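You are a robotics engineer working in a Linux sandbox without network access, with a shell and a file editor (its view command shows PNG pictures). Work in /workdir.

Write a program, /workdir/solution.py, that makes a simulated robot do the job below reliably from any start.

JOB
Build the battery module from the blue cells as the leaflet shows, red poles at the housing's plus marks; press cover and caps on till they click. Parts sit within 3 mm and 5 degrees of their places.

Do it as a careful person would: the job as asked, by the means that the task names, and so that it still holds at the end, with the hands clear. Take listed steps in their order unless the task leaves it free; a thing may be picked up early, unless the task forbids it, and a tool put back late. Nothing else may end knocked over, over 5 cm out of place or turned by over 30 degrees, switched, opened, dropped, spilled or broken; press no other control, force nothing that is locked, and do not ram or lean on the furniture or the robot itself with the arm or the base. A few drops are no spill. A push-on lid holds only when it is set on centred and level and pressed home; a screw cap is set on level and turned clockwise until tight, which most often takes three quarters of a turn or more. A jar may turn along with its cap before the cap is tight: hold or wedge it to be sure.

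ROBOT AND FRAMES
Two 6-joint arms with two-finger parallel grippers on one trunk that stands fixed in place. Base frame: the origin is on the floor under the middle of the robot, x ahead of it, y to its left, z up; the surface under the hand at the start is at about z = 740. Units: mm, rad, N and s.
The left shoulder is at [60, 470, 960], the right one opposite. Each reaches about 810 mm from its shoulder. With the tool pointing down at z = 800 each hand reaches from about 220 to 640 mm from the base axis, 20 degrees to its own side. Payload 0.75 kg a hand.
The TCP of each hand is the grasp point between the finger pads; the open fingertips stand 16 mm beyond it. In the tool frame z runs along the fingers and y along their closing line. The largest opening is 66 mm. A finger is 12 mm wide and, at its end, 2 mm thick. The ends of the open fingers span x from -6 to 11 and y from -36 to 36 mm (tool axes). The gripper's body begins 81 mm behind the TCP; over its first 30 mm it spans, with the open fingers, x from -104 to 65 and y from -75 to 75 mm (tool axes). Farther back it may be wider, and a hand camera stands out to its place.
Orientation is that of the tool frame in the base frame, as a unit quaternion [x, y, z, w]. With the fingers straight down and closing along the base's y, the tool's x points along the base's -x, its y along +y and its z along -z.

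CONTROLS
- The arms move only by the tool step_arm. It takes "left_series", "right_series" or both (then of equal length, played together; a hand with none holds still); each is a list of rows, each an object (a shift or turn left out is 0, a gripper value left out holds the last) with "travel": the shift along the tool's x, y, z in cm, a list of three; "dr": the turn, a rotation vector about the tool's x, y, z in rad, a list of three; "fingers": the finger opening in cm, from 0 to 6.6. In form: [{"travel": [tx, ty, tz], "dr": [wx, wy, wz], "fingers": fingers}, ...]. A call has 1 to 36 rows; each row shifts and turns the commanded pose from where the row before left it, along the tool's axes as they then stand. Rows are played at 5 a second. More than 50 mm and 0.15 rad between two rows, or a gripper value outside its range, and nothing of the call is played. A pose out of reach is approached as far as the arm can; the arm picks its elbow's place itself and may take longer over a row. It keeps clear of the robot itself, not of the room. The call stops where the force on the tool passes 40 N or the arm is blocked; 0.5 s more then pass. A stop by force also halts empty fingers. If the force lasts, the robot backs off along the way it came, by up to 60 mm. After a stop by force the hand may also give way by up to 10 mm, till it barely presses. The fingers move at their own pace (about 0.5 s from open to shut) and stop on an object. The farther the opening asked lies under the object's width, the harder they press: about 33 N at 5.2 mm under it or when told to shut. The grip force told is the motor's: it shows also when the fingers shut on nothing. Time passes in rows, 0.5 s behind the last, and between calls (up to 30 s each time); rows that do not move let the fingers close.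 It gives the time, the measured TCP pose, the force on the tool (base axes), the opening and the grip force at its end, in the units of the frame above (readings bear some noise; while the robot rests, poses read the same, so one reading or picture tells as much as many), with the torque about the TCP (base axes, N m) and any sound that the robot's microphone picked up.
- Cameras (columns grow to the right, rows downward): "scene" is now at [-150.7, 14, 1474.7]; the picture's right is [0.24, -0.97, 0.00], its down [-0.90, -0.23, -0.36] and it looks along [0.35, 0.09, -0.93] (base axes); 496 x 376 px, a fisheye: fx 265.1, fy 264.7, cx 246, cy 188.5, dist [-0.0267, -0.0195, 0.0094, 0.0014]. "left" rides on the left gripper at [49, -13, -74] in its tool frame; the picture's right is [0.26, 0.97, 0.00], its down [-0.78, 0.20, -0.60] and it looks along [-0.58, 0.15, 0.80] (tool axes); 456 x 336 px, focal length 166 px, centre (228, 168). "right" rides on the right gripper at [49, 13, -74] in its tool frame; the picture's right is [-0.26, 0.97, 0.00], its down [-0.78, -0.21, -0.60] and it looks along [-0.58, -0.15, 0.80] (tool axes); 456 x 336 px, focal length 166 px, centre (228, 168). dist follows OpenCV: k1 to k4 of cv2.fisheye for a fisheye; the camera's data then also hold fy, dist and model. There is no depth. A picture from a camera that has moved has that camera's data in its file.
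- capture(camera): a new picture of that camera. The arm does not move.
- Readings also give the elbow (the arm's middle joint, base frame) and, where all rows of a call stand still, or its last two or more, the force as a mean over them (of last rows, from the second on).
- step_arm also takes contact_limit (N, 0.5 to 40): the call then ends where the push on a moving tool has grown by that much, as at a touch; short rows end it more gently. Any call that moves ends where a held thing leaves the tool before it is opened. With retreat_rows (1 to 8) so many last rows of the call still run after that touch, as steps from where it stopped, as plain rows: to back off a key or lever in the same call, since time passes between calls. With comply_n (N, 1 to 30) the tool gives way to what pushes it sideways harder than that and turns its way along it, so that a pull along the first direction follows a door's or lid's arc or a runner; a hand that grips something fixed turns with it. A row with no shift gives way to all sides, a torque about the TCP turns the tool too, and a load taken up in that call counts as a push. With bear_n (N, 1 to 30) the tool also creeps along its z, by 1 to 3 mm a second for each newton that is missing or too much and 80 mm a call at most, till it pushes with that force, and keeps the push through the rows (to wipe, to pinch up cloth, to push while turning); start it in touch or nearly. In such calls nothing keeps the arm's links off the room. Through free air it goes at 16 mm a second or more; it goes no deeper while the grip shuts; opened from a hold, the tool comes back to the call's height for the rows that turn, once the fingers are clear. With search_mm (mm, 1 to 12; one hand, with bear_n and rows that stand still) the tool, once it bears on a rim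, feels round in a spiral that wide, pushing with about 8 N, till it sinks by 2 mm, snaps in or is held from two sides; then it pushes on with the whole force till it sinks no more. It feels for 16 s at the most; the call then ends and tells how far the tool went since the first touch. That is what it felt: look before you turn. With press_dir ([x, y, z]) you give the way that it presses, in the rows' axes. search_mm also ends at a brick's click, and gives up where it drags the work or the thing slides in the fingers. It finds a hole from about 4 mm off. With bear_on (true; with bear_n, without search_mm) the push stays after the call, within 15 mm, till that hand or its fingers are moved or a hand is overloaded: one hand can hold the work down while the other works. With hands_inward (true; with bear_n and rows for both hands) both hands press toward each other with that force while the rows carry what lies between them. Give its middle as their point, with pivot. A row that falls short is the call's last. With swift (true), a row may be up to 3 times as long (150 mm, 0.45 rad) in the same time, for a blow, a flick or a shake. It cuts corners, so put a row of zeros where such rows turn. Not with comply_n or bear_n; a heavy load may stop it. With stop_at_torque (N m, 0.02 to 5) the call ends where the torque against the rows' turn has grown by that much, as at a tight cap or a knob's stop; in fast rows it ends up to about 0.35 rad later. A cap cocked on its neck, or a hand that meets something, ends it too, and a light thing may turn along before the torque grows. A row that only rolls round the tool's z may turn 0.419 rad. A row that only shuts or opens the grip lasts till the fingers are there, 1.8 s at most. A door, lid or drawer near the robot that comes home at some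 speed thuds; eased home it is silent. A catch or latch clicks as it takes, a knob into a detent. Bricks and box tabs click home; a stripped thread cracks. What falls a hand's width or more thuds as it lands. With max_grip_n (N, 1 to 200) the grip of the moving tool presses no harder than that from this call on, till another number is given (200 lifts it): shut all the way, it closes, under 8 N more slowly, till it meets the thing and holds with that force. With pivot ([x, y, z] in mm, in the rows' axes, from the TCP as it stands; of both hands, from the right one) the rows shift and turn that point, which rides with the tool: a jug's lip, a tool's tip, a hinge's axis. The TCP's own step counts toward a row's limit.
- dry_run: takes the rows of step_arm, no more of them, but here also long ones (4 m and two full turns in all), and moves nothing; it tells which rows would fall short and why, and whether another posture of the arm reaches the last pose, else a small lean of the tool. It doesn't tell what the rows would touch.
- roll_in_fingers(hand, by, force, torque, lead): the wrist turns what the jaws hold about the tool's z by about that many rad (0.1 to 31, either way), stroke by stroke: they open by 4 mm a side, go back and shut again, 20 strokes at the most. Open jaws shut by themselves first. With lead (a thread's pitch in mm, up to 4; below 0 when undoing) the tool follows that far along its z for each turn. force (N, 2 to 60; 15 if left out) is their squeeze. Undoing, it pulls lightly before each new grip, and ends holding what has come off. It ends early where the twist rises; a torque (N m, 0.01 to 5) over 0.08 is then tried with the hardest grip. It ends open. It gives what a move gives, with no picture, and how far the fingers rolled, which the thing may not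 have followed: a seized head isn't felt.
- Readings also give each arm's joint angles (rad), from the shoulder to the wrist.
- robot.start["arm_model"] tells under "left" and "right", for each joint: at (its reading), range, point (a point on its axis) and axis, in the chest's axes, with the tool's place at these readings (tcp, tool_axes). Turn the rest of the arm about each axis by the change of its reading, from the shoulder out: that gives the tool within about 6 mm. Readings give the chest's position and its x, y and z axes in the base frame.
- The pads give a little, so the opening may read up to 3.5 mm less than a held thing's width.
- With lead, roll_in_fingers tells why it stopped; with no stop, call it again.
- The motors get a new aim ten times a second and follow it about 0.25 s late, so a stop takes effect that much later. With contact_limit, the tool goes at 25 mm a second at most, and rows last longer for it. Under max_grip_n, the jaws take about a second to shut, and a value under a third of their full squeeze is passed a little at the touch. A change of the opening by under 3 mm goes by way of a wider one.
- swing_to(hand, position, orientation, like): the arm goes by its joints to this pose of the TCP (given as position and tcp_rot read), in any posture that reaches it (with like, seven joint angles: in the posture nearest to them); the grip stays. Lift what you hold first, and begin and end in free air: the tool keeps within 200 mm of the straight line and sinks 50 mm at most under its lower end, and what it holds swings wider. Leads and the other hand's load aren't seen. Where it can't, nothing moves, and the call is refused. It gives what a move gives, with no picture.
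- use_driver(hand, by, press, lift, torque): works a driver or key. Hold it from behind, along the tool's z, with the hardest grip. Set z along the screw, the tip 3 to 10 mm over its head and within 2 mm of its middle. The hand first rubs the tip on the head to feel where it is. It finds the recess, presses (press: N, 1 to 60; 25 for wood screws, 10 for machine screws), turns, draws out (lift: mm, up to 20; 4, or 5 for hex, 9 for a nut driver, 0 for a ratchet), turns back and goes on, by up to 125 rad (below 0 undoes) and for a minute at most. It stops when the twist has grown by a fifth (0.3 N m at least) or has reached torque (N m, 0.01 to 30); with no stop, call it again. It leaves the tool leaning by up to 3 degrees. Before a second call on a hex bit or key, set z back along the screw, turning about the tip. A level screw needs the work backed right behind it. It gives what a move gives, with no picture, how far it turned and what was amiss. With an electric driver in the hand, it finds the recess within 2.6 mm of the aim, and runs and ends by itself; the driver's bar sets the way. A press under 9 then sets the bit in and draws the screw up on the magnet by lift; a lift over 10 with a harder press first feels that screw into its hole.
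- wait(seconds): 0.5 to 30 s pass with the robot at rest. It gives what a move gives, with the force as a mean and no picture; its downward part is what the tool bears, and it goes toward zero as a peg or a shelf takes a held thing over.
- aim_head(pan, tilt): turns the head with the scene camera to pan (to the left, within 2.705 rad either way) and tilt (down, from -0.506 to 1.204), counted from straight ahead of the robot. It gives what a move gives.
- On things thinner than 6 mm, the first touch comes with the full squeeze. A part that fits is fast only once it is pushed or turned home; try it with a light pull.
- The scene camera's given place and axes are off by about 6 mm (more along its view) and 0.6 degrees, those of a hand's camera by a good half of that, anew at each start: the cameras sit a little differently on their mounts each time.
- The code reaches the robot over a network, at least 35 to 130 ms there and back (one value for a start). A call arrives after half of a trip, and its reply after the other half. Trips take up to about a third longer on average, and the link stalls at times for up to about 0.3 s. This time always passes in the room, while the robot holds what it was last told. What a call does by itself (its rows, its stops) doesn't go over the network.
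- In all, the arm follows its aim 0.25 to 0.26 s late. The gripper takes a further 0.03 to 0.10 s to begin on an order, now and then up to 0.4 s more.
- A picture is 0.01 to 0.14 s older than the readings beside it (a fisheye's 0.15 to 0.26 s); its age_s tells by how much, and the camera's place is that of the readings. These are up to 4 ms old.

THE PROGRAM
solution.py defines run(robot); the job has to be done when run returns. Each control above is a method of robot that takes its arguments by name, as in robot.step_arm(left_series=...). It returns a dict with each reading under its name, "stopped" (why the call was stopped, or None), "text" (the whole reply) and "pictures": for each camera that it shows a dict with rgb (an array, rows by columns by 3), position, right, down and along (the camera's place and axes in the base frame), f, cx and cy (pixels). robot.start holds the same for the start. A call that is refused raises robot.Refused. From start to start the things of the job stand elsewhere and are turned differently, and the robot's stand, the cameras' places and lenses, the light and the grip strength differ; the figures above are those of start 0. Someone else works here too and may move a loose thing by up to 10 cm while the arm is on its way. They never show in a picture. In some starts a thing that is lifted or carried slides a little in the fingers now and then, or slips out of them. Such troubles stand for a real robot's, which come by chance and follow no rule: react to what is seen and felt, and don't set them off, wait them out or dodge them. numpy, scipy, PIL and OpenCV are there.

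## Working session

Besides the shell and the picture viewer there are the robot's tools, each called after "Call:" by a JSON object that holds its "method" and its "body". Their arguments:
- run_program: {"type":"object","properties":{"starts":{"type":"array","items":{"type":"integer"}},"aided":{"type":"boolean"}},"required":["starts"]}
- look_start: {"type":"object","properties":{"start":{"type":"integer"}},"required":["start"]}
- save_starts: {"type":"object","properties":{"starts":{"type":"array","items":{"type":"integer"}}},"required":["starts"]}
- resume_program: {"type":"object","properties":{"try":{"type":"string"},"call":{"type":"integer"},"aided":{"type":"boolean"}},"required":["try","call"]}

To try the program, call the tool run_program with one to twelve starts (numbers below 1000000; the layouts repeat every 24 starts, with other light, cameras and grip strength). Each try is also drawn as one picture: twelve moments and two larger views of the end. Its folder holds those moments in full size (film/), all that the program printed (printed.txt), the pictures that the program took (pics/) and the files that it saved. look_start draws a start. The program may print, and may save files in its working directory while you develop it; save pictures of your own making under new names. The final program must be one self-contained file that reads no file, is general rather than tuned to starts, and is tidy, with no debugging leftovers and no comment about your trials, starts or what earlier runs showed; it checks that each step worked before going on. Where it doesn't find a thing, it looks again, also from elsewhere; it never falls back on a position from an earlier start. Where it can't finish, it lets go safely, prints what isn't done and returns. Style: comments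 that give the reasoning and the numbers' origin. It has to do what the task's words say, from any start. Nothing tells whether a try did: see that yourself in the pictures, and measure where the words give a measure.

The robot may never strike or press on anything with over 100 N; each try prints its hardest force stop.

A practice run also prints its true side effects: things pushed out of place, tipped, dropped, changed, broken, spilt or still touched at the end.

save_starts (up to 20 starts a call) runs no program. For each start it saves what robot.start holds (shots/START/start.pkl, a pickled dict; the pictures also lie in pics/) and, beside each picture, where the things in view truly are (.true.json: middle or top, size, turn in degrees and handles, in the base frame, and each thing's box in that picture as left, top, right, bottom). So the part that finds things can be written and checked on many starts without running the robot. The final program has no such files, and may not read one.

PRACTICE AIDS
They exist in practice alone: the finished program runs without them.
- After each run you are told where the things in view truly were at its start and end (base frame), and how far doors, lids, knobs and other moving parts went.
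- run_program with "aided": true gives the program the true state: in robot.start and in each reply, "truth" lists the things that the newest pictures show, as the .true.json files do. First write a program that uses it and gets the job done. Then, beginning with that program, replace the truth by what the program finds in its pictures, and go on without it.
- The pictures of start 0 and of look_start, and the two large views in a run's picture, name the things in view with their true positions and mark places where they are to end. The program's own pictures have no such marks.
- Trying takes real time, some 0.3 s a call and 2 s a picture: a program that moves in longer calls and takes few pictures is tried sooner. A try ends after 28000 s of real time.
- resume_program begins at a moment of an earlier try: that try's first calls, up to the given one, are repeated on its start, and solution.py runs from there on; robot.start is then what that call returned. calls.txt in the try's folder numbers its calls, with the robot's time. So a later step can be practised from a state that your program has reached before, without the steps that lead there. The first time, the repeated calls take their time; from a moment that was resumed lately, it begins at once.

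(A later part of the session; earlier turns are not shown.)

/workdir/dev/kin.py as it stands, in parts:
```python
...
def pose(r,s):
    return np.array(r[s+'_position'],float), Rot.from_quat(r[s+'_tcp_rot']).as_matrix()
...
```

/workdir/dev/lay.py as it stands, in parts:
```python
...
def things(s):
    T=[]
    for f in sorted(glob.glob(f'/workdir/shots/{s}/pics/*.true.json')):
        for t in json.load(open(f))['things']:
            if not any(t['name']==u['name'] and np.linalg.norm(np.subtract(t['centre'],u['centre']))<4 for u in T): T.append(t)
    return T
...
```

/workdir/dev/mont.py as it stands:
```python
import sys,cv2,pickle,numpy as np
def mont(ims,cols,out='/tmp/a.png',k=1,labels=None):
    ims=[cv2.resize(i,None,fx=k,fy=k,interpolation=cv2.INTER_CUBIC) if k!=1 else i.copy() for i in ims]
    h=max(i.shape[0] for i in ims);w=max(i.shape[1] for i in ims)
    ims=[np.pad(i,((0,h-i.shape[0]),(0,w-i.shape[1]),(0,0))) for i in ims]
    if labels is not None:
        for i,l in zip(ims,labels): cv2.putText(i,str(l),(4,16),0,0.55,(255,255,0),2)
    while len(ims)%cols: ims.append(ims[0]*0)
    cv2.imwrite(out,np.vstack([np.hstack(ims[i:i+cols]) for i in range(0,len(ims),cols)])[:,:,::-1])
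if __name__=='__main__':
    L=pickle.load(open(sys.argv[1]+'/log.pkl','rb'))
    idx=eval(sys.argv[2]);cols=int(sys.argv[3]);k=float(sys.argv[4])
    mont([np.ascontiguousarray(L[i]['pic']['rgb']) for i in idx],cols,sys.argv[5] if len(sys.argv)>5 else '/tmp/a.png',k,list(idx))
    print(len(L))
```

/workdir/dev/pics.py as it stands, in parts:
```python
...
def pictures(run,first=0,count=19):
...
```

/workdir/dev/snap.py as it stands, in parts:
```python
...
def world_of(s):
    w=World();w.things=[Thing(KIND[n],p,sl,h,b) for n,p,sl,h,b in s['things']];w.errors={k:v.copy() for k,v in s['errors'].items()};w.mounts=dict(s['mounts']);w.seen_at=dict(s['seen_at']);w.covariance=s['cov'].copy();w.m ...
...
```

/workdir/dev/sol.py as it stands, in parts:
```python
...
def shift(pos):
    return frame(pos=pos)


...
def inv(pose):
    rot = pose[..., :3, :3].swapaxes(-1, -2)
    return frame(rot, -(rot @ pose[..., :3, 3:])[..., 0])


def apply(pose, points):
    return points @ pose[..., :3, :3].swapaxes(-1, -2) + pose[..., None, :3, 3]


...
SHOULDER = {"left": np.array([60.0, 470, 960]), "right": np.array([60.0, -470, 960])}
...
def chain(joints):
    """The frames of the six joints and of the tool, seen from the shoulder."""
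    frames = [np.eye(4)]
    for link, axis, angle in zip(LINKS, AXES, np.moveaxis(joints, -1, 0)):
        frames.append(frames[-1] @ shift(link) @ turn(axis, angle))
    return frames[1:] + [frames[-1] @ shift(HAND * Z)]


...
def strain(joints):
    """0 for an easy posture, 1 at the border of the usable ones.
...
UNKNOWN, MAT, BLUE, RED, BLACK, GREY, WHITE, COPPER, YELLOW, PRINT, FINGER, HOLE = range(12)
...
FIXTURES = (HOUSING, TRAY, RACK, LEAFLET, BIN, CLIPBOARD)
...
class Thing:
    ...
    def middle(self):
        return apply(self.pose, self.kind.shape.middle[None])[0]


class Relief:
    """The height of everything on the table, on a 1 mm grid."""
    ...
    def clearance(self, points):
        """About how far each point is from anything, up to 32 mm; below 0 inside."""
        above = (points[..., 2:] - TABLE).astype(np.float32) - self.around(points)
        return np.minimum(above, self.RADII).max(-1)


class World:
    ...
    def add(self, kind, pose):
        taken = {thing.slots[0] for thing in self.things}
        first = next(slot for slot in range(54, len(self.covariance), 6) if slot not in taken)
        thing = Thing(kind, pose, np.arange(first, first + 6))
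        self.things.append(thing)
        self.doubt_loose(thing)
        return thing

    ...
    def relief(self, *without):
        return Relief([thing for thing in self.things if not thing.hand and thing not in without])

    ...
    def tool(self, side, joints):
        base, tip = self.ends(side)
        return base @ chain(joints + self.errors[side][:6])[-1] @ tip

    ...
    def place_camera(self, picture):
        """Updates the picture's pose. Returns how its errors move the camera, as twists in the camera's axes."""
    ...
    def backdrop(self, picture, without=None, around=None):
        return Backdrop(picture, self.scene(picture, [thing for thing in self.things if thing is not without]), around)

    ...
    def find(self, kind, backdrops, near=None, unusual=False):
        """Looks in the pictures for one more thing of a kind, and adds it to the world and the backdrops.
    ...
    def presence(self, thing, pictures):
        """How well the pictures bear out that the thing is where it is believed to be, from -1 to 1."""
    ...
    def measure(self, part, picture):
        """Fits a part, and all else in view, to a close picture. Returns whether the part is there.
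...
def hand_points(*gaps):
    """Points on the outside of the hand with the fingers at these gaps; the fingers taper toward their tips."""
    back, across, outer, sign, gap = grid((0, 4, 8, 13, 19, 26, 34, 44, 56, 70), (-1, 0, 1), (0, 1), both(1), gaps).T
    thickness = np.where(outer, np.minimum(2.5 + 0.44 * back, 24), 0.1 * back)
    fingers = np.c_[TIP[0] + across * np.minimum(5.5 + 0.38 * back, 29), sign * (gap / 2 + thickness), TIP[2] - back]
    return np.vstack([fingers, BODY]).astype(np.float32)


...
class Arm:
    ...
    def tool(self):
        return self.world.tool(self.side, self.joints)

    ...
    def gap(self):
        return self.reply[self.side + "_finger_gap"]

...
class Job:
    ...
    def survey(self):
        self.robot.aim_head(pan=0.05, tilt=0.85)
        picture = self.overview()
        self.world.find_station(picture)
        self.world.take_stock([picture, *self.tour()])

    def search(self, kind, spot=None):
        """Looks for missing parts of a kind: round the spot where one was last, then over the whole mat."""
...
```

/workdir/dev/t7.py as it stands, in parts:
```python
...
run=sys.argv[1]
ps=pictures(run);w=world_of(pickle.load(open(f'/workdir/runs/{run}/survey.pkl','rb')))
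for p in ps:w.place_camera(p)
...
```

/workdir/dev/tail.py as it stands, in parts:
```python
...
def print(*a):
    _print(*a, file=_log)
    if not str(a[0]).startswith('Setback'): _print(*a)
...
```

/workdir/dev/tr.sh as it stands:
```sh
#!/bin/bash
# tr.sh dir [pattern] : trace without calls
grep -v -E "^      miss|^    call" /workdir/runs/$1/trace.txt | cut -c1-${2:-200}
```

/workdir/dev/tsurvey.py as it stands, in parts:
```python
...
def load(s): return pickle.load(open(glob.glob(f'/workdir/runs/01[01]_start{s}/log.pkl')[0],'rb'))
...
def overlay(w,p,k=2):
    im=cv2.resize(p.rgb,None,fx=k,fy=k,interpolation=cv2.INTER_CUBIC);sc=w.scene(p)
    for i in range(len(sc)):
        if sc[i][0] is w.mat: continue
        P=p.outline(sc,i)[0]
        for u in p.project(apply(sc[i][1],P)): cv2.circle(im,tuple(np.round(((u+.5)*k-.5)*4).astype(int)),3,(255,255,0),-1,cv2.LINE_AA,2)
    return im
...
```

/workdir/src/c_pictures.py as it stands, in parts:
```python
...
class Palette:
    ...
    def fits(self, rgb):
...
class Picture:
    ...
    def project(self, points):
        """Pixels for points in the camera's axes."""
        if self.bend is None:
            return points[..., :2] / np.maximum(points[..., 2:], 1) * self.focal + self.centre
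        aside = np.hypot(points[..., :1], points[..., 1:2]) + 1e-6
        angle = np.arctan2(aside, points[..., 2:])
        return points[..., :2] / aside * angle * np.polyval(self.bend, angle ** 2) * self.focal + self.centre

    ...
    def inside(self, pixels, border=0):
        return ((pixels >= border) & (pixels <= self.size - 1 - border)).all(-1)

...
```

View /tmp/a.png

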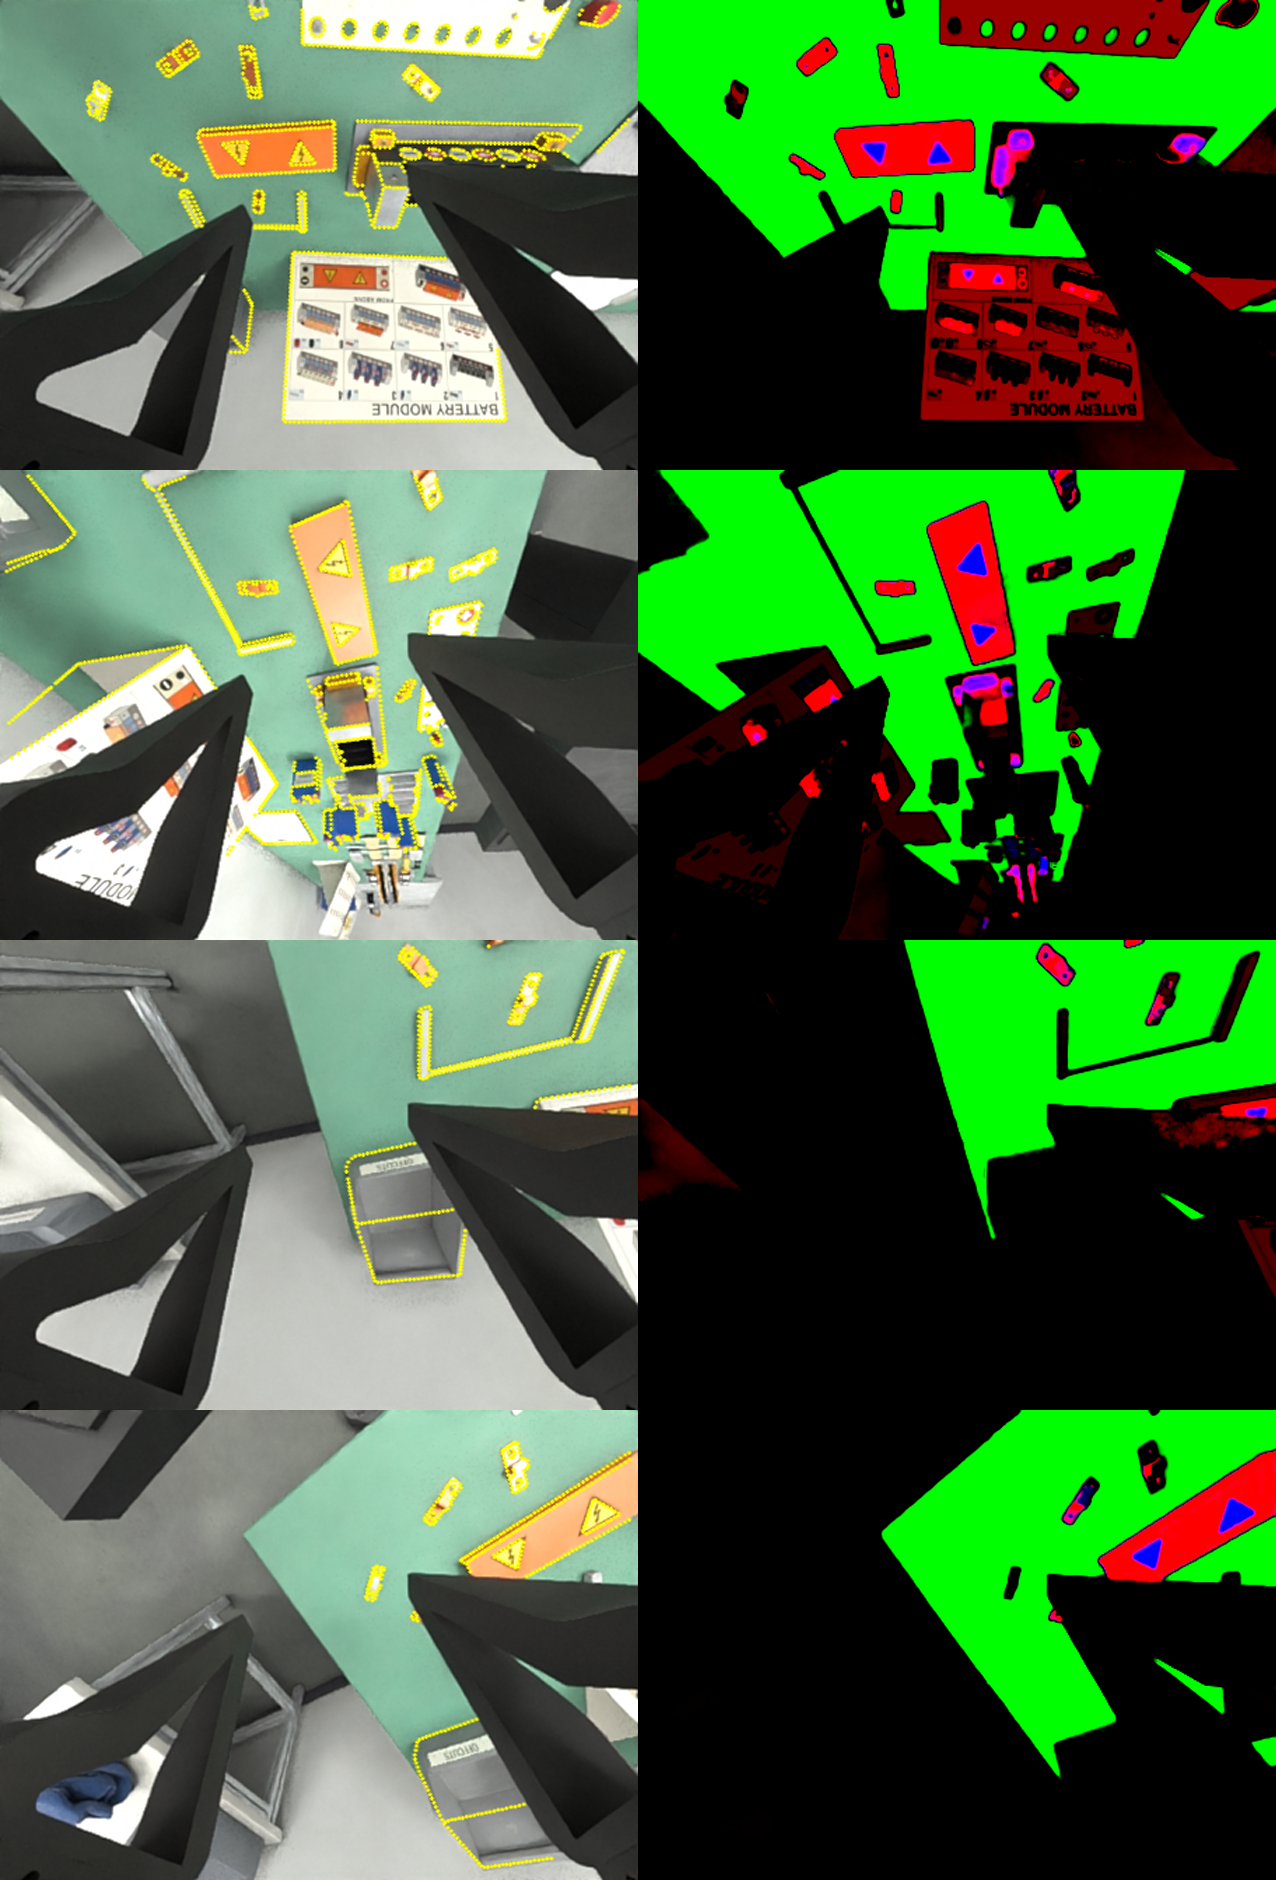

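```bash
cd /workdir && dev/tr.sh 016_start109 190 | grep -v "^    look" | grep -v -E "^   (down|held misfit|misfit)" | cut -c1-170
```

```text
SURVEY [] [485.  -1. 789.] cpu 32
 LEG cell [316. 248. 791.] up1.00 left cost 2.0 stop None rough False w56 lean 22
 LEG cell [536. 390. 797.] up1.00 left cost 0.7 stop None rough False w56 lean 29
 LEG cell [343. 114. 759.] up-0.04 right cost 1.4 stop None rough False w56 lean 63
 LEG cell [461. 333. 797.] up1.00 left cost 2.2 stop None rough False w56 lean 22
 LEG cell [536. 305. 796.] up1.00 left cost 4.6 stop None rough False w56 lean 29
 LEG cell [541. 146. 783.] up0.68 left cost 7.2 stop [333.  87.] rough False w56 lean 2
 LEG cell [334.  88. 792.] up1.00 right cost 2.0 stop None rough False w56 lean 22
 LEG carrier [ 566. -320.  762.] up1.00 right cost 3.3 stop None rough False w58.4 lean 30
 LEG copper strap [341.  24. 745.] up1.00 left cost 1.0 stop None rough False w12.8 lean 22
 LEG copper strap [ 327. -463.  745.] up1.00 right cost 1.8 stop None rough False w12.8 lean 30
 LEG copper strap [ 407. -409.  745.] up1.00 right cost 1.3 stop None rough False w8.6 lean 22
 LEG copper strap [374. 119. 745.] up1.00 left cost 1.3 stop None rough False w12.8 lean 12
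 LEG copper strap [ 394. -311.  745.] up1.00 right cost 1.4 stop None rough False w12.8 lean 12
 LEG silver strap [ 397. -245.  745.] up1.00 right cost 4.5 stop None rough False w12.8 lean 38
 LEG silver strap [ 323. -201.  745.] up1.00 right cost 1.0 stop None rough False w12.8 lean 12
 LEG cover [ 484. -252.  748.] up1.00 right cost 0.6 stop None rough False w58.2 lean 30
    CALL#280 t631 r n10  gap57.4 F[2 1 8]  ['heard:snap']
 LEG red cap [578.  41. 750.] up1.00 left cost 15.0 stop [633. 414.] rough True w15.5 lean 40
Setback: the fingers shut to 0.0 mm, not on the red cap
 LEG red cap [578.  41. 750.] up1.00 left cost 15.0 stop [282. -19.] rough True w15.5 lean 53
Setback: the red cap is not where it was
SEARCHED red cap [576.1  52.  765.7] -> [([553.0, -114.0, 748.0], np.float64(0.0))]  true [110.  67.   2.] yaw -31 tilt 90 err [ 2.7 -0.4  0.1]
 LEG red cap [ 553. -114.  748.] up0.00 right cost 164.0 stop [322. -90.] rough True w15.5 lean 55
Setback: the red cap can't be reached
SEARCHED red cap [ 553.  -113.6  747.8] -> [([554.0, -112.0, 748.0], np.float64(0.0))]  true [110.  67.   2.] yaw -31 tilt 90 err [1.4 0.4 0.1]
 LEG red cap [ 554. -112.  748.] up0.00 right cost 165.1 stop [283. 183.] rough True w15.5 lean 34
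Setback: the red cap can't be reached
SEARCHED red cap [ 553.9 -112.3  747.8] -> [([553.0, -112.0, 748.0], np.float64(0.0))]  true [110.  67.   2.] yaw -31 tilt 90 err [ 1.2 -0.5  0.1]
 LEG red cap [ 553. -112.  748.] up0.00 right cost 22.2 stop [327. -45.] rough True w15.5 lean 36
Setback: the fingers shut to 0.0 mm, not on the red cap
 LEG red cap [ 553. -113.  749.] up-0.00 right cost 15.4 stop [306. -84.] rough True w15.5 lean 41
Setback: the red cap is not where it was
SEARCHED red cap [ 561.5 -127.1  759.6] -> [([567.0, -88.0, 748.0], np.float64(0.0))]  true [86. 80.  2.] yaw -33 tilt 90 err [1.  0.4 0.1]
 LEG red cap [567. -88. 748.] up0.00 right cost 160.7 stop [397.  85.] rough True w15.5 lean 55
Setback: the red cap can't be reached
SEARCHED red cap [566.9 -87.8 747.8] -> [([567.0, -88.0, 748.0], np.float64(0.0))]  true [86. 80.  2.] yaw -33 tilt 90 err [1.4 0.2 0.1]
 LEG red cap [567. -88. 748.] up0.00 right cost 160.2 stop [291. -72.] rough True w15.5 lean 57
Setback: the red cap can't be reached
SEARCHED red cap [566.7 -88.2 747.8] -> [([567.0, -87.0, 748.0], np.float64(0.0))]  true [86. 80.  2.] yaw -33 tilt 90 err [0.6 0.2 0.1]
 LEG red cap [567. -87. 748.] up0.00 left cost 159.4 stop [374. -40.] rough True w15.5 lean 55
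Setback: the red cap can't be reached
SEARCHED red cap [566.7 -87.4 747.8] -> [([568.0, -88.0, 748.0], np.float64(0.0))]  true [86. 80.  2.] yaw -33 tilt 90 err [1.2 1.3 0.1]
 LEG red cap [568. -88. 748.] up0.00 right cost 170.0 stop [329.  63.] rough True w15.5 lean 38
Setback: the red cap can't be reached
SEARCHED red cap [567.7 -88.  747.8] -> [([567.0, -88.0, 748.0], np.float64(0.0))]  true [86. 80.  2.] yaw -33 tilt 90 err [1.5 1.  0.1]
Not done: red cap, black cap
END cpu 193 calls 402
```

```bash
cd /workdir && for s in 105 106 107 108; do echo == $s; dev/tr.sh 016_start$s 170 | grep -E "Setback|UNEXPL|CALL|SEARCHED|ROOM|searched|pressed|END|ok=False" ; done
```

```text
== 105
 ROOM copper strap [609. -18. 745.] up1.00 right cost 10.1 stop [377.  65.] rough True w14 lean 45
    look#58 copper strap held=False ok=False pres -0.69 agree 0.00/0.07/-1.00 d [0. 0. 0.] [0. 0. 0.] true [265.  63.   0.] yaw 33 tilt 90 err [ 10.9 -14.6  11.9]
Setback: the copper strap is not where it was
SEARCHED copper strap [ 534.7 -334.9  772.7] -> [([338.0, 19.0, 745.0], np.float64(1.0)), ([402.0, -125.0, 745.0], np.float64(1.0)), ([555.0, -205.0, 745.0], np.float64(1
    CALL#297 t715 r n1 {'bear_n': 8, 'search_mm': 4} gap9.0 F[0 0 0] stopped in row 1 (right hand): it sank and bears again, or is held from two sides; the commanded pose
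   searched [-4.  -0.3  2.6]
    CALL#303 t739 r n1 {'bear_n': 8, 'search_mm': 4} gap8.9 F[ 4  4 10]  ['the right tool went since the first touch:[-2.4, 1.7, -1.9]']
   searched [-1.2  3.4  2.1]
    CALL#349 t841 r n10  gap57.1 F[9 6 9]  ['heard:snap']
   pressed 10 [ 1.6 -0.2  0.8]
    CALL#364 t879 l n16  gap14.6 F[ 2 -2 -2]  ['heard:snap']
   pressed 18 [ 1.2  0.2 -0.2]
SEARCHED black cap None -> [] missing true [ 60.  15. 104.] yaw 0 tilt 0 err [-29.8 -31.3  -0.5]
Setback: no black cap is to be seen
SEARCHED black cap None -> [] missing true [ 60.  15. 104.] yaw 0 tilt 0 err [-29.8 -31.4  -0.5]
Setback: no black cap is to be seen
SEARCHED black cap None -> [] missing true [ 60.  15. 104.] yaw 0 tilt 0 err [-29.8 -31.4  -0.5]
Setback: no black cap is to be seen
SEARCHED black cap None -> [([630.0, 192.0, 750.0], np.float64(1.0))]  true [-245.  140.    4.] yaw -11 tilt 0 err [-0.8  0.5  0.6]
    CALL#545 t1361 r n16  gap14.6 F[-4 -4 -2]  ['heard:snap']
   pressed 10 [-1.2 -0.1 -2.2]
END cpu 126 calls 549
== 106
Setback: the cell does not go into its place
Setback: the carrier lies otherwise than was thought
    CALL#382 t824 r n10  gap57.1 F[-12  -9   4]  ['heard:snap']
    CALL#398 t871 l n16  gap14.9 F[-6  3 -2]  ['heard:snap']
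   pressed 10 [-0.4  0.3 -0.8]
    CALL#426 t936 r n16  gap14.9 F[-6 -4 -3]  ['heard:snap']
   pressed 10 [-0.9 -0.3 -0.5]
END cpu 101 calls 430
== 107
    CALL#327 t786 r n10  gap57.1 F[6 6 9]  ['heard:snap']
    CALL#341 t821 l n16  gap14.9 F[-1  0 -2]  ['heard:snap']
   pressed 10 [-0.8  0.1 -1.3]
   pressed 10 [-0.4 -0.1 -0.8]
    CALL#359 t867 r n16  gap14.9 F[ 2  0 -2]  ['heard:snap']
   pressed 18 [-0.6 -0.8 -2.5]
END cpu 86 calls 363
== 108
   UNEXPLAINED miss [ -5. -17. -10.   1.   5.   0.]
Setback: something is in the way of the left hand
    CALL#195 t440 r n22  gap0.0 F[8 6 2] stopped in row 9 (right hand): the held thing left the tool; the commanded pose is now the measured one ['stopped in row 9 (right
Setback: stopped in row 9 (right hand): the held thing left the tool; the commanded pose is now the measured one
SEARCHED carrier [ 530.5 -125.7    0. ] -> [([623.0, -148.0, 769.0], np.float64(0.94))]  true [99. 96. 65.] yaw 70 tilt 32 err [  8.6  31.4 -41.4]
Setback: the carrier lies otherwise than was thought
    look#55 carrier held=True ok=False pres 0.60 agree 0.06 d [0. 0. 0.] [0. 0. 0.] true [103. 103. 105.] yaw 86 tilt 31 err [ -0.1  18.5 -13.3]
Setback: the carrier doesn't sit in the hand as it should
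    look#56 carrier held=True ok=False pres -0.24 agree 0.07/0.07/0.09 d [0. 0. 0.] [0. 0. 0.] true [  93. -159.   49.] yaw 8 tilt 5 err [21.2  2.7 -1.3]
    look#57 carrier held=False ok=False pres 0.68 agree 0.01 d [0. 0. 0.] [0. 0. 0.] true [  92. -159.    3.] yaw 8 tilt 0 err [21.   3.1  1.6]
Setback: the carrier did not stay where it was put
SEARCHED carrier [ 339.6 -155.8  750.7] -> [([335.0, -135.0, 751.0], np.float64(1.0))]  true [  92. -159.    3.] yaw 8 tilt 0 err [ 0.2 -0.9  2. ]
    CALL#232 t543 r n17  gap0.0 F[10  8  3] stopped in row 12 (right hand): the held thing left the tool; the commanded pose is now the measured one ['heard:thud', 'stopp
Setback: stopped in row 12 (right hand): the held thing left the tool; the commanded pose is now the measured one
SEARCHED carrier [408.8 -94.5   0. ] -> [([404.0, -85.0, 762.0], np.float64(0.98))]  true [ 43. -92.  16.] yaw 9 tilt 6 err [-0.3  1.1  0.5]
    CALL#363 t833 r n16  gap57.2 F[9 6 0]  ['heard:snap']
   pressed 10 [1.9 1.7 0.3]
    CALL#379 t880 l n16  gap15.0 F[ 2 -2 -1]  ['heard:snap']
   pressed 10 [ 0.6 -0.6 -0.8]
    CALL#407 t955 r n16  gap15.0 F[ 4  2 -1]  ['heard:snap']
   pressed 10 [-0.6 -0.2 -3.6]
END cpu 97 calls 411
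```

```bash
cd /workdir && grep -n "LEG red cap" runs/016_start109/trace.txt | head -3; awk '/LEG red cap/{c++} c>=1 && c<=2' runs/016_start109/trace.txt | sed -E 's/ at \[.*//' | cut -c1-170 | head -50;  awk '/LEG red cap/{c++} c>=5 && c<=6' runs/016_start109/trace.txt | sed -E 's/ at \[.*//' | cut -c1-170 | head -30
```

```text
468: LEG red cap [578.  41. 750.] up1.00 left cost 15.0 stop [633. 414.] rough True w15.5 lean 40
483: LEG red cap [578.  41. 750.] up1.00 left cost 15.0 stop [282. -19.] rough True w15.5 lean 53
535: LEG red cap [ 553. -114.  748.] up0.00 right cost 164.0 stop [322. -90.] rough True w15.5 lean 55
 LEG red cap [578.  41. 750.] up1.00 left cost 15.0 stop [633. 414.] rough True w15.5 lean 40
    call#284 t644 r n29  gap66.0 F[5 0 4]  
      miss [0.2 0.7 0.4] q [ 2.3 -1.3 -0.7  1.7  0.5  1.3] way [-1. -1.  1. -1.  1. -1.] fr [1.03]
    call#285 t651 l n31  gap24.4 F[-14   9   4]  
      miss [ 0.3 -0.1 -0. ] q [-0.1 -0.7  1.9 -0.9 -3.5  1.7] way [-1.  1. -1. -1. -1. -1.] fr [1.02]
    look#85 red cap held=False ok=True pres 0.92 agree 0.50 d [-0.1 -0.3  0. ] [ 0.1 -0.1 -0. ] true [-42.  91.   4.] yaw -85 tilt 0 err [-0.   0.6 -0.2]
    call#287 t653 l n7  gap24.4 F[-2  2  4]  
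      miss [8.  4.2 6.2] q [ 12.5  -3.1 -10.   -6.2  -1.6   1.5] way [ 0.9  1.  -1.  -1.  -1.   1. ] fr [1.02]
    call#288 t655 l n6  gap24.4 F[-17  12   5]  
      miss [4.8 5.1 0.4] q [10.2  0.5 -2.1  0.4 -1.   6.5] way [-1.  1. -1. -1. -1.  1.] fr [1.02]
    call#289 t657 l n6  gap24.4 F[-5  5  4]  
      miss [6.1 6.7 2.6] q [13.7 -3.4 -1.5  0.9  3.   5.6] way [-1.  1. -1. -1. -1.  1.] fr [1.02]
    call#290 t658 l n2  gap0.0 F[0 2 4]  
    call#291 t660 l n2  gap24.1 F[-1  0  2]  
Setback: the fingers shut to 0.0 mm, not on the red cap
 LEG red cap [578.  41. 750.] up1.00 left cost 15.0 stop [282. -19.] rough True w15.5 lean 53
    call#292 t668 l n23  gap24.1 F[ 17 -10  -2]  
    call#293 t673 l n24  gap24.1 F[-12   6   4]  
      miss [ 0.7 -0.2  0.2] q [ 0.4  4.3 -9.8  4.7  4.7 -3. ] way [ 0.6  1.  -1.  -1.  -1.   1. ] fr [1.02]
    look#86 red cap held=False ok=False pres -0.98 agree 0.00/-1.00/-1.00 d [0. 0. 0.] [0. 0. 0.] true [110.  67.   2.] yaw -31 tilt 90 err [-152.    24.6    1.8]
Setback: the red cap is not where it was
    call#295 t681 l n34  gap66.0 F[ 2 -2  5]  
      miss [0.8 0.1 1.2] q [ 1.5 -0.7 -2.9 -1.2  1.3  1. ] way [-1.  1.  1.  1. -1. -1.] fr [1.02]
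    call#297 t688 l n28  gap66.0 F[ 2 -2  4]  
      miss [ 1.2  1.2 -0.3] q [ 2.6 -0.5  2.5 -0.3 -4.3  3.1] way [ 0.9  1.   1.  -1.  -1.   1. ] fr [1.02]
    call#299 t693 l n20  gap66.0 F[-9  7  0]  
    call#300 t698 l n20  gap66.0 F[-10   8  -1]  
      miss [ 2.   0.4 -0.2] q [ 1.8  3.3 -4.7  2.  -2.2  0.6] way [-1.  1. -1.  1.  1.  1.] fr [1.02]
    call#302 t701 l n12  gap66.0 F[ 8 -9  1]  
      miss [ 2.4 -0.1  0.3] q [  6.    6.5 -10.8  -5.    5.6   7.3] way [-1. -1.  1.  1.  1. -1.] fr [1.02]
    call#304 t707 l n23  gap66.0 F[-5  9 -2]  
      miss [ 0.9  0.4 -0.9] q [ 1.8  0.6  2.2  0.9 -3.9  5.1] way [-1.  1. -1.  1.  1.  1.] fr [1.03]
    call#306 t710 l n10  gap66.0 F[10 -5  0]  
      miss [-0.1  0.4 -1.6] q [-0.3  3.2  0.1  2.5  1.5 -1. ] way [ 1. -1.  1. -1. -1. -1.] fr [1.02]
    call#308 t713 l n12  gap66.0 F[-11   9  -2]  
      miss [ 0.3  0.7 -1.7] q [ 2.   3.2 -0.7 -2.5  2.1  2.1] way [-1.  1. -1.  1. -1. -1.] fr [1.03]
    call#310 t716 l n10  gap66.0 F[-16   7  -7]  
      miss [-0.6  1.  -1.9] q [ 1.6 -2.2  9.4 -1.4 -3.7  0.5] way [ 1.  1. -1.  1.  1. -1.] fr [1.03]
    call#312 t722 l n26  gap66.0 F[18 -5  4]  
      miss [-0.7  0.2  0.2] q [ 0.7 -5.2  8.1 -1.6 -5.1  1. ] way [ 1. -1.  1. -1.  1. -1.] fr [1.02]
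    call#314 t727 l n23  gap66.0 F[12 -1  2]  
      miss [-0.5  0.1  1.3] q [ 0.7 -1.6 -1.8 -1.3  3.9  3.4] way [ 1. -1.  1.  1.  1.  1.] fr [1.02]
    call#316 t730 l n10  gap66.0 F[ 8 -1  2]  
      miss [-0.4  0.   0.2] q [ 0.7 -3.9  3.1 -1.2 -3.  -1.6] way [-1. -1.  1. -1. -1. -1.] fr [1.02]
    call#318 t737 l n32  gap66.0 F[ 6 -6  2]  
      miss [-0.  -0.3  0.3] q [-0.3 -0.4 -0.7 -0.9 -0.3 -3.3] way [-1. -1.  1.  1. -1.  1.] fr [1.02]
    call#320 t745 l n34  gap66.0 F[ 0  0 -4]  
      miss [-0.5 -0.2  0.1] q [ 4.4 -3.6  1.7 -3.4 -0.9 -1.1] way [ 1. -1. -1. -1.  1. -1.] fr [1.02]
    call#321 t750 r n22  gap66.0 F[ -7 -10  -2]  
      miss [ 0.3 -0.9 -1.3] q [-0.4  2.8  0.1 -3.4  2.3  1.1] way [ 1.  1. -1. -1. -1.  1.] fr [1.03]
 LEG red cap [ 553. -112.  748.] up0.00 right cost 22.2 stop [327. -45.] rough True w15.5 lean 36
    call#355 t883 r n19  gap23.8 F[4 2 2]  
      miss [ 1.3 -1.   1.1] q [-2.  -2.9  1.8 -0.7 -2.8  2.3] way [ 0.6  1.   1.   1.  -1.  -1. ] fr [1.03]
    look#87 red cap held=False ok=True pres 0.92 agree 0.56 d [-0.2  1.6  0.6] [0.1 0.4 0.5] true [110.  67.   2.] yaw -31 tilt 90 err [ 1.6 -0.1  1.7]
    call#357 t885 r n7  gap23.8 F[-16  -7   4]  
      miss [ 0.4 -0.9  0.1] q [-2.3  3.2 -6.3  0.8  6.3 -1.4] way [-1.  1. -1.  1. -1. -1.] fr [1.03]
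    call#358 t887 r n2  gap0.0 F[-3 -1  2]  
    call#359 t888 r n2  gap24.1 F[-5 -3  2]  
Setback: the fingers shut to 0.0 mm, not on the red cap
 LEG red cap [ 553. -113.  749.] up-0.00 right cost 15.4 stop [306. -84.] rough True w15.5 lean 41
    call#360 t895 r n19  gap24.1 F[4 1 3]  
      miss [ 0.8 -0.4  0.1] q [-0.5 -1.9  2.6 -1.1 -4.6  0.4] way [ 0.3  1.   1.   1.  -1.  -1. ] fr [1.03]
    look#88 red cap held=False ok=False pres -0.94 agree 0.00/0.00/-1.00 d [0. 0. 0.] [0. 0. 0.] true [86. 80.  2.] yaw -33 tilt 90 err [ 25.6 -13.1   1.7]
Setback: the red cap is not where it was
    call#362 t900 r n20  gap66.0 F[12 11  0]  
      miss [ 1.4 -1.2  0.1] q [-5.9  1.7 -4.4  7.8  2.8 -8.2] way [ 1. -1.  1. -1. -1. -1.] fr [1.03]
    call#364 t905 r n20  gap66.0 F[10  9  1]  
    call#365 t910 r n20  gap66.0 F[11 11  0]  
      miss [ 1.5 -1.5  0.4] q [-4.1 -1.6  2.1 -0.4 -4.2  1.2] way [ 1. -1.  1. -1. -1. -1.] fr [1.03]
    call#367 t917 r n31  gap66.0 F[ 8  8 -1]  
    call#368 t924 r n31  gap66.0 F[12  7 -1]  
      miss [ 0.1 -0.8  0.5] q [-2.2 -1.8  1.9  3.3 -0.4 -6.2] way [-1. -1.  1.  1. -1.  1.] fr [1.04]
SEARCHED red cap [ 561.5 -127.1  759.6] -> [([567.0, -88.0, 748.0], np.float64(0.0))]  true [86. 80.  2.] yaw -33 tilt 90 err [1.  0.4 0.1]
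```

```bash
cd /workdir && cat > dev/t8.py <<'E'
from pics import *
from mont import mont
import sys
run,n,call=sys.argv[1],int(sys.argv[2]),sys.argv[3]
s,w,p,part=load(f'/workdir/runs/{run}/snap{n:03d}.pkl');w.measure(part,p)
L=open(f'/workdir/runs/{run}/trace.txt').read().split('\n');i=next(i for i,l in enumerate(L) if f'#{call} t' in l)
q=np.array(ast.literal_eval(re.search(r' at (\[.*?\]) aim',L[i+1])[1]));gap=float(re.search(r'gap([\d.]+)',L[i])[1])
T=w.tool(p.camera,q);P=hand_points(gap);rel=w.relief(part);W=apply(T,P);c=rel.clearance(W)
print(q,strain(q),T.round(2),part.middle)
for k in np.argsort(c)[:12]:print(P[k],W[k],c[k])
for t in w.things:
    if t.kind in FIXTURES:print(t.kind.name,t.pose[:3,3],np.degrees(np.arctan2(t.pose[1,0],t.pose[0,0])))
print([t for t in s['truth'] if 'leaf' in t['name']])
im=cv2.applyColorMap(np.clip(rel.heights*1.5,0,255).astype(np.uint8),cv2.COLORMAP_JET)[...,::-1].copy()
c0=(T[:2,3]-Relief.CORNER).astype(int);im=cv2.resize(im[max(c0[0]-250,0):c0[0]+250,c0[1]-250:c0[1]+250],None,fx=1.5,fy=1.5);o=np.array([max(c0[0]-250,0),c0[1]-250])+Relief.CORNER
for x,cc in zip(W,c):cv2.circle(im,tuple(((x[:2]-o)*1.5)[::-1].astype(int)),2,(255,255,255) if cc>8 else (255,0,255),-1)
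for f in chain(q)[2:5]:cv2.circle(im,tuple((((SHOULDER[p.camera]+f[:3,3])[:2]-o)*1.5)[::-1].astype(int)),6,(0,0,0),-1);print(SHOULDER[p.camera]+f[:3,3])
mont([im[::-1,::-1],overlay(w,p,1.6)],2)
E
cd dev; OMP_NUM_THREADS=1 python3 t8.py 016_start109 85 287
```

```text
[-0.5  1.2  0.7 -0.7  1.  -1.3] 1.0300000000000011 [[ -0.5  -0.9   0.  587.4]
 [ -0.7   0.4  -0.7  57.9]
 [  0.5  -0.4  -0.8 768.6]
 [  0.    0.    0.    1. ]] [577.9  40.9 749.7]
[ 17.  75. -78.] [511.4 124.7 810.5] 4.0
[  17.   50. -100.] [532.  129.7 836.1] 8.0
[-2.  14.7 16.3] [576.4  54.1 749.9] 9.870446
[-2.  12.2 16.3] [578.5  53.1 750.8] 10.760262
[  63.   24. -100.] [530.8  89.5 870.3] 11.324081
[-3.5 16.5 12.3] [575.5  58.3 751.5] 11.464447
[-3.5 12.6 12.3] [578.8  56.9 752.8] 12.838322
[ 3.5 14.7 16.3] [573.6  50.4 752.9] 12.852531
[-5.  18.2  8.3] [574.6  62.6 753.1] 13.058449
[ 3.5 12.2 16.3] [575.7  49.5 753.7] 13.742347
[ 63.  24. -79.] [531.6  75.9 854.3] 14.34008
[-5.  13.   8.3] [579.1  60.6 754.9] 14.916384
housing [486.3  -1.1 745.6] -89.98454657661316
tray [467.  304.2 739.8] -90.03671872401952
rack [ 580.9 -300.8  740. ] -90.17263061417863
bin [ 826.4 -439.9  739.7] -85.20963415795029
clipboard [847.9 521.2 739.9] -4.180609319862304
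leaflet [778.1  47.  741.2] -86.17958603916958
[{'name': 'module leaflet', 'centre': [777.0, 48.0, 873.0], 'size': [420.0, 193.0, 265.0], 'yaw': -86.0, 'tilt': 0, 'foot_top_z': [740.0, 1005.0]}]
[ 322.2  320.5 1009.3]
[571.  178.8 919.8]
[571.  178.8 919.8]
```

View /tmp/a.png

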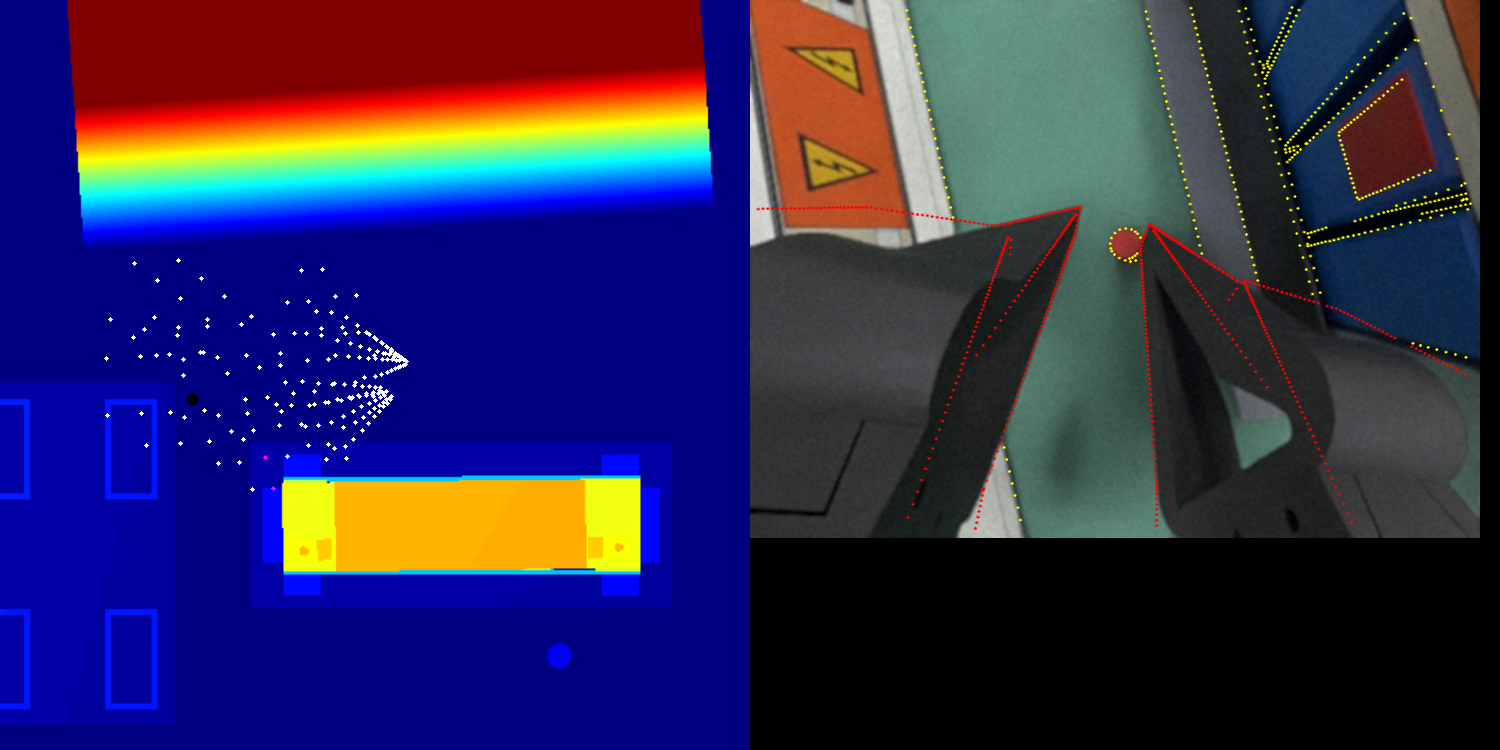

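```bash
cd /workdir && cat > dev/t9.py <<'E'
from pics import *
from mont import mont
import sys
run=sys.argv[1];spot=np.array(eval(sys.argv[2]),float);kind=eval(sys.argv[3])
ps=pictures(run);w=world_of(pickle.load(open(f'/workdir/runs/{run}/survey.pkl','rb')))
for p in ps:w.place_camera(p)
t=w.add(kind,shift(spot))
print(w.presence(t,ps),[round(float(w.presence(t,[p])),2) for p in ps])
ims=[];lab=[]
for i,p in enumerate(ps):
    c=apply(inv(p.pose),t.middle[None]);u=p.project(c)[0]
    if c[0,2]>20 and p.inside(u):
        crop=lambda im:cv2.getRectSubPix(np.ascontiguousarray(im),(60,60),tuple(map(float,u)))
        ims+=[crop(p.rgb),crop(np.dstack([p.fits[kind.paint],p.fits[MAT],p.fits[BLUE]]))];lab+=[i,'']
mont(ims,8,k=2.5,labels=lab)
w.things.remove(t)
bs=[w.backdrop(p) for p in ps]
for k in range(3):
    t=w.find(kind,bs)
    if t:print(t.middle,w.presence(t,ps))
E
cd dev; OMP_NUM_THREADS=1 python3 t9.py 016_start105 "(630,192,740)" BLACK_CAP
```

```text
0.3659588627281979 [-0.33, -0.01, 0.0, 0.24, 0.5, 0.52, 0.26, 0.18, 0.0, 0.34, 0.0, 0.26, 0.0, -0.06, 0.0, 0.0, 0.0, 0.0, 0.0]
[630.9 192.2 749.8] 0.3606249310044547
```

View /tmp/a.png

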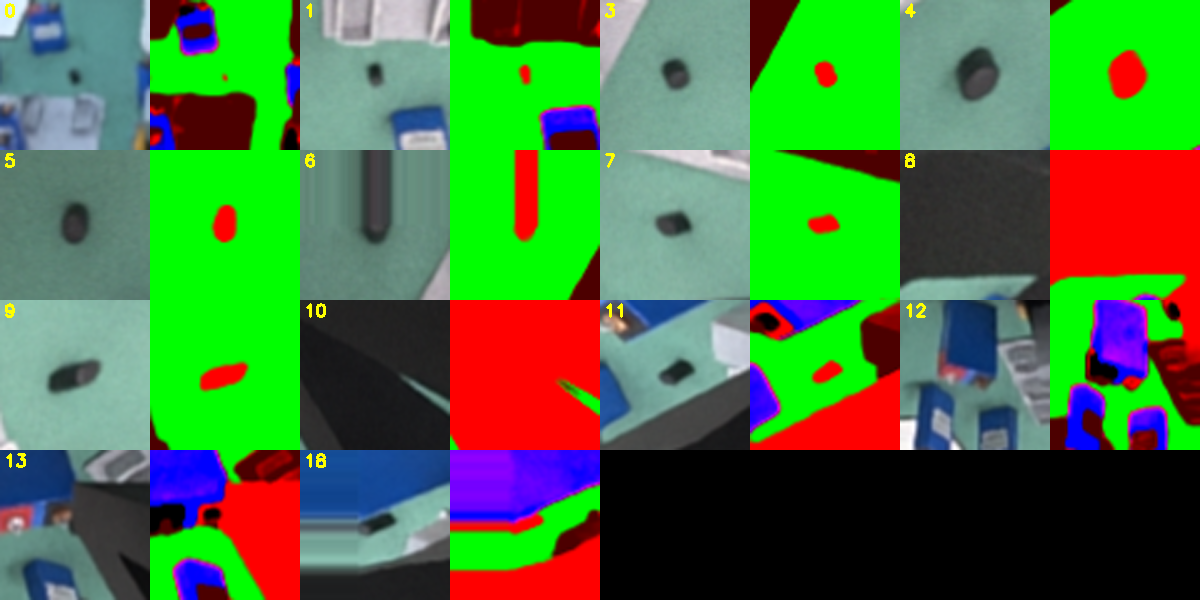

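```bash
cd /workdir && n=$(grep -n "does not go into" runs/016_start106/trace.txt | cut -d: -f1); head -$((n+14)) runs/016_start106/trace.txt | tail -95 | sed -E 's/ way \[.*//' | grep -v "^    call" | cut -c1-170
```

```text
      miss [-0.1  0.2 -0.2] q [ 0.2  4.1 -8.8  4.4  9.5 -9.6]
   down [-0.   0.2 -0.3]
      miss [0.5 0.5 0.8] q [  2.6   5.2 -13.2   0.9  14.8  -8.6]
   down [ 0.6  0.5 -1.2]
    look#11 cell held=True ok=True pres 0.99 agree 0.83 d [-1.9  1.   0.4] [0.7 1.3 0. ] true [-15.   0.  55.] yaw 0 tilt 0 err [-0.4  0.5 -0.4]
   held misfit 0.16
      miss [ 1.   0.1 -1.1] q [-0.4  2.7 -2.5  4.7 -3.1 -5.9]
    look#12 cell held=False ok=True pres 0.93 agree 0.78 d [ 0.  -1.4 -0.1] [-1.1  0.1 -0.7] true [-15.   0.  55.] yaw 0 tilt 0 err [-0.2 -0.  -0.5]
   misfit 0.29 [-1.4 -0.8 -0. ]
 LEG cell [424. 250. 796.] up1.00 left cost 4.3 stop None rough False w25 lean 65
      miss [ 0.1  0.4 -1.5] q [-0.1  6.2 -0.5  2.2  3.9 -5.9]
    look#13 cell held=False ok=True pres 1.05 agree 0.66 d [ 0.6 -1.8  0.4] [-1.1 -0.1  0.2] true [-253. -107.   51.] yaw 6 tilt 0 err [ 0.6 -0.5  0.2]
      miss [ 0.1  0.  -0.3] q [ 0.3  1.2 -0.6  0.3  0.  -1.2]
      miss [-0.1  1.3  0.5] q [-0.6 -0.1  0.3 -5.7  6.4  1.5]
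    look#14 cell held=True ok=True pres 0.50 agree 0.78 d [-0.1  0.1  0.6] [0.1 0.  0.5] true [-254. -106.   97.] yaw 7 tilt 0 err [ 0.4 -1.2  0.5]
      miss [-0.6 -2.1 -0.4] q [ -2.9  10.3 -18.   -2.    5.5   7. ]
    look#15 cell held=True ok=True pres 0.10 agree 0.81 d [0.  0.2 0.4] [0.8 0.1 0.1] true [ 46.   1. 166.] yaw -1 tilt 1 err [ 0.6 -1.8  0.5]
      miss [0.5 1.6 0.2] q [ 1.5 -5.4 11.1  5.5 -1.9  0.9]
    look#16 cell held=True ok=True pres 0.51 agree 0.82 d [0.  0.4 0.2] [ 0.4  0.1 -0.2] true [ 43.   2. 114.] yaw -1 tilt 1 err [ 0.8 -2.2  0.7]
      miss [-0.4 -1.6  9.7] q [ -3.5 -10.7  -3.4   7.8   7.    1.8]
   down [-0.6 -1.6  9.9]
    look#17 cell held=True ok=True pres 0.59 agree 0.82 d [-0.3 -0.3  0.3] [0.1 0.2 0.1] true [46.  1. 97.] yaw 0 tilt 0 err [ 0.7 -1.6  0.6]
   held misfit 14.46
      miss [ 0.3 -0.1  1.8] q [-0.1  1.1 -8.2 -3.8  4.9  6.9]
    look#18 cell held=True ok=True pres 0.50 agree 0.82 d [-0.1  0.3  0.2] [0.3 0.1 0.2] true [ 46.   2. 115.] yaw 0 tilt 0 err [ 0.8 -2.3  1.2]
      miss [-1.4 -0.4 -0.7] q [-1.8 -5.1 13.5  6.3 -6.1 -8.9]
   down [-1.4 -0.5 -0.7]
      miss [-1.  -0.6  2.6] q [-3.6 -1.7 -0.2  8.4  7.3 -3.9]
   down [-1.1 -0.6  0.7]
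    look#19 cell held=True ok=True pres 0.35 agree 0.76/0.70 d [-0.3  3.4  1.7] [ 3.4  0.3 -0.1] true [45.  1. 55.] yaw 0 tilt 0 err [ 1.  -1.8  1.9]
   held misfit 1.11
      miss [ 0.   0.2 -0.3] q [-0.3  3.1 -5.2 -1.8  4.5  9.3]
    look#20 cell held=True ok=True pres 0.54 agree 0.81 d [ 0.2 -2.8 -1.1] [-2.5 -0.3  0.3] true [ 44.   1. 112.] yaw 0 tilt 1 err [ 1.1 -2.2  1.3]
      miss [-0.2  0.1  0.8] q [-0.9 -1.3  2.1  4.6  1.5 -4.9]
   down [-0.3  0.1  0.8]
      miss [-1.  -0.6  5.7] q [-3.8 -7.1 -0.1  5.  10.2  0.6]
   down [-1.1 -0.6  3.8]
    look#21 cell held=True ok=True pres -0.13 agree 0.76 d [0.3 0.3 0.1] [ 0.4 -0.5  0.7] true [45.  1. 57.] yaw -1 tilt 1 err [ 0.7 -2.3  1.1]
   held misfit 1.26
      miss [-0.3 -0.4  1.5] q [-0.2 -2.  -2.6 -5.7  1.2  8.5]
    look#22 cell held=True ok=True pres 0.56 agree 0.85 d [-0.4 -0.1 -0.3] [-0.5  0.4 -0.3] true [ 47.   1. 114.] yaw -1 tilt 1 err [-0.8 -1.9  1.7]
      miss [-1.1 -1.4  2.7] q [-4.1 -2.2  2.2 13.8  2.2 -6. ]
   down [-1.3 -1.5  2.8]
      miss [-1.2 -0.8  3.3] q [-4.  -2.9 -0.3  7.4  7.7 -5.7]
   down [-1.3 -0.8  1.4]
    look#23 cell held=True ok=True pres 0.10 agree 0.80/0.71/0.05 d [0.3 2.  1.2] [ 2.4  0.1 -0.5] true [45.  0. 55.] yaw -1 tilt 1 err [ 1.  -1.4  2.2]
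   held misfit 1.14
      miss [ 0.7 -1.7  0.1] q [ -0.2  14.9 -32.8 -15.8  10.7  26.7]
    look#24 cell held=True ok=True pres 0.56 agree 0.79 d [-0.3 -1.5 -0.6] [-1.5  0.1  0.4] true [ 46.   1. 113.] yaw -1 tilt 1 err [ 0.8 -1.6  1.8]
      miss [0.9 0.5 0.2] q [ 1.8 -2.4  5.6  5.  -4.7 -4.2]
   down [0.9 0.5 0.2]
      miss [-0.7 -1.   9.5] q [-5.1 -7.5 -8.8  7.  18.4  6.7]
   down [-0.9 -1.   7.7]
    look#25 cell held=True ok=True pres 0.32 agree 0.81 d [ 0.4  0.  -0.1] [-0.1 -0.2 -0.5] true [45.  1. 59.] yaw 0 tilt 2 err [ 1.3 -1.9  1.9]
   held misfit 2.21
      miss [-0.1 -0.1 -0.1] q [-0.2  1.1 -2.1 -1.3  0.9  2.1]
Setback: the cell does not go into its place
      miss [1.3 2.2 0.2] q [ 3.   1.2  3.9  7.6  8.8 -4.9]
    look#26 cell held=True ok=True pres 1.10 agree 0.84 d [-0.  -0.5 -0.5] [-0.6  0.3 -0.1] true [-138. -126.   88.] yaw -13 tilt 2 err [-0.1 -1.9  1.7]
      miss [ 0.6 -0.8  2.6] q [-0.3 -2.6  1.   8.4  7.4 -2.6]
      miss [ 0.5  0.8 -0.8] q [-0.3  4.  -1.2 -3.7  5.8  1.8]
    look#27 cell held=False ok=True pres 1.21 agree 0.55 d [ 0.9 -2.2 -1.4] [-2.3 -0.6 -0.3] true [-136. -128.   45.] yaw -13 tilt 0 err [ 0.8 -1.6 -0.2]
 LEG cell [400. 133. 791.] up1.00 right cost 1.4 stop None rough False w56 lean 37
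      miss [-1.2  1.  -0.4] q [ 3.4 -5.2  4.6  4.1 -4.1  6.2]
```

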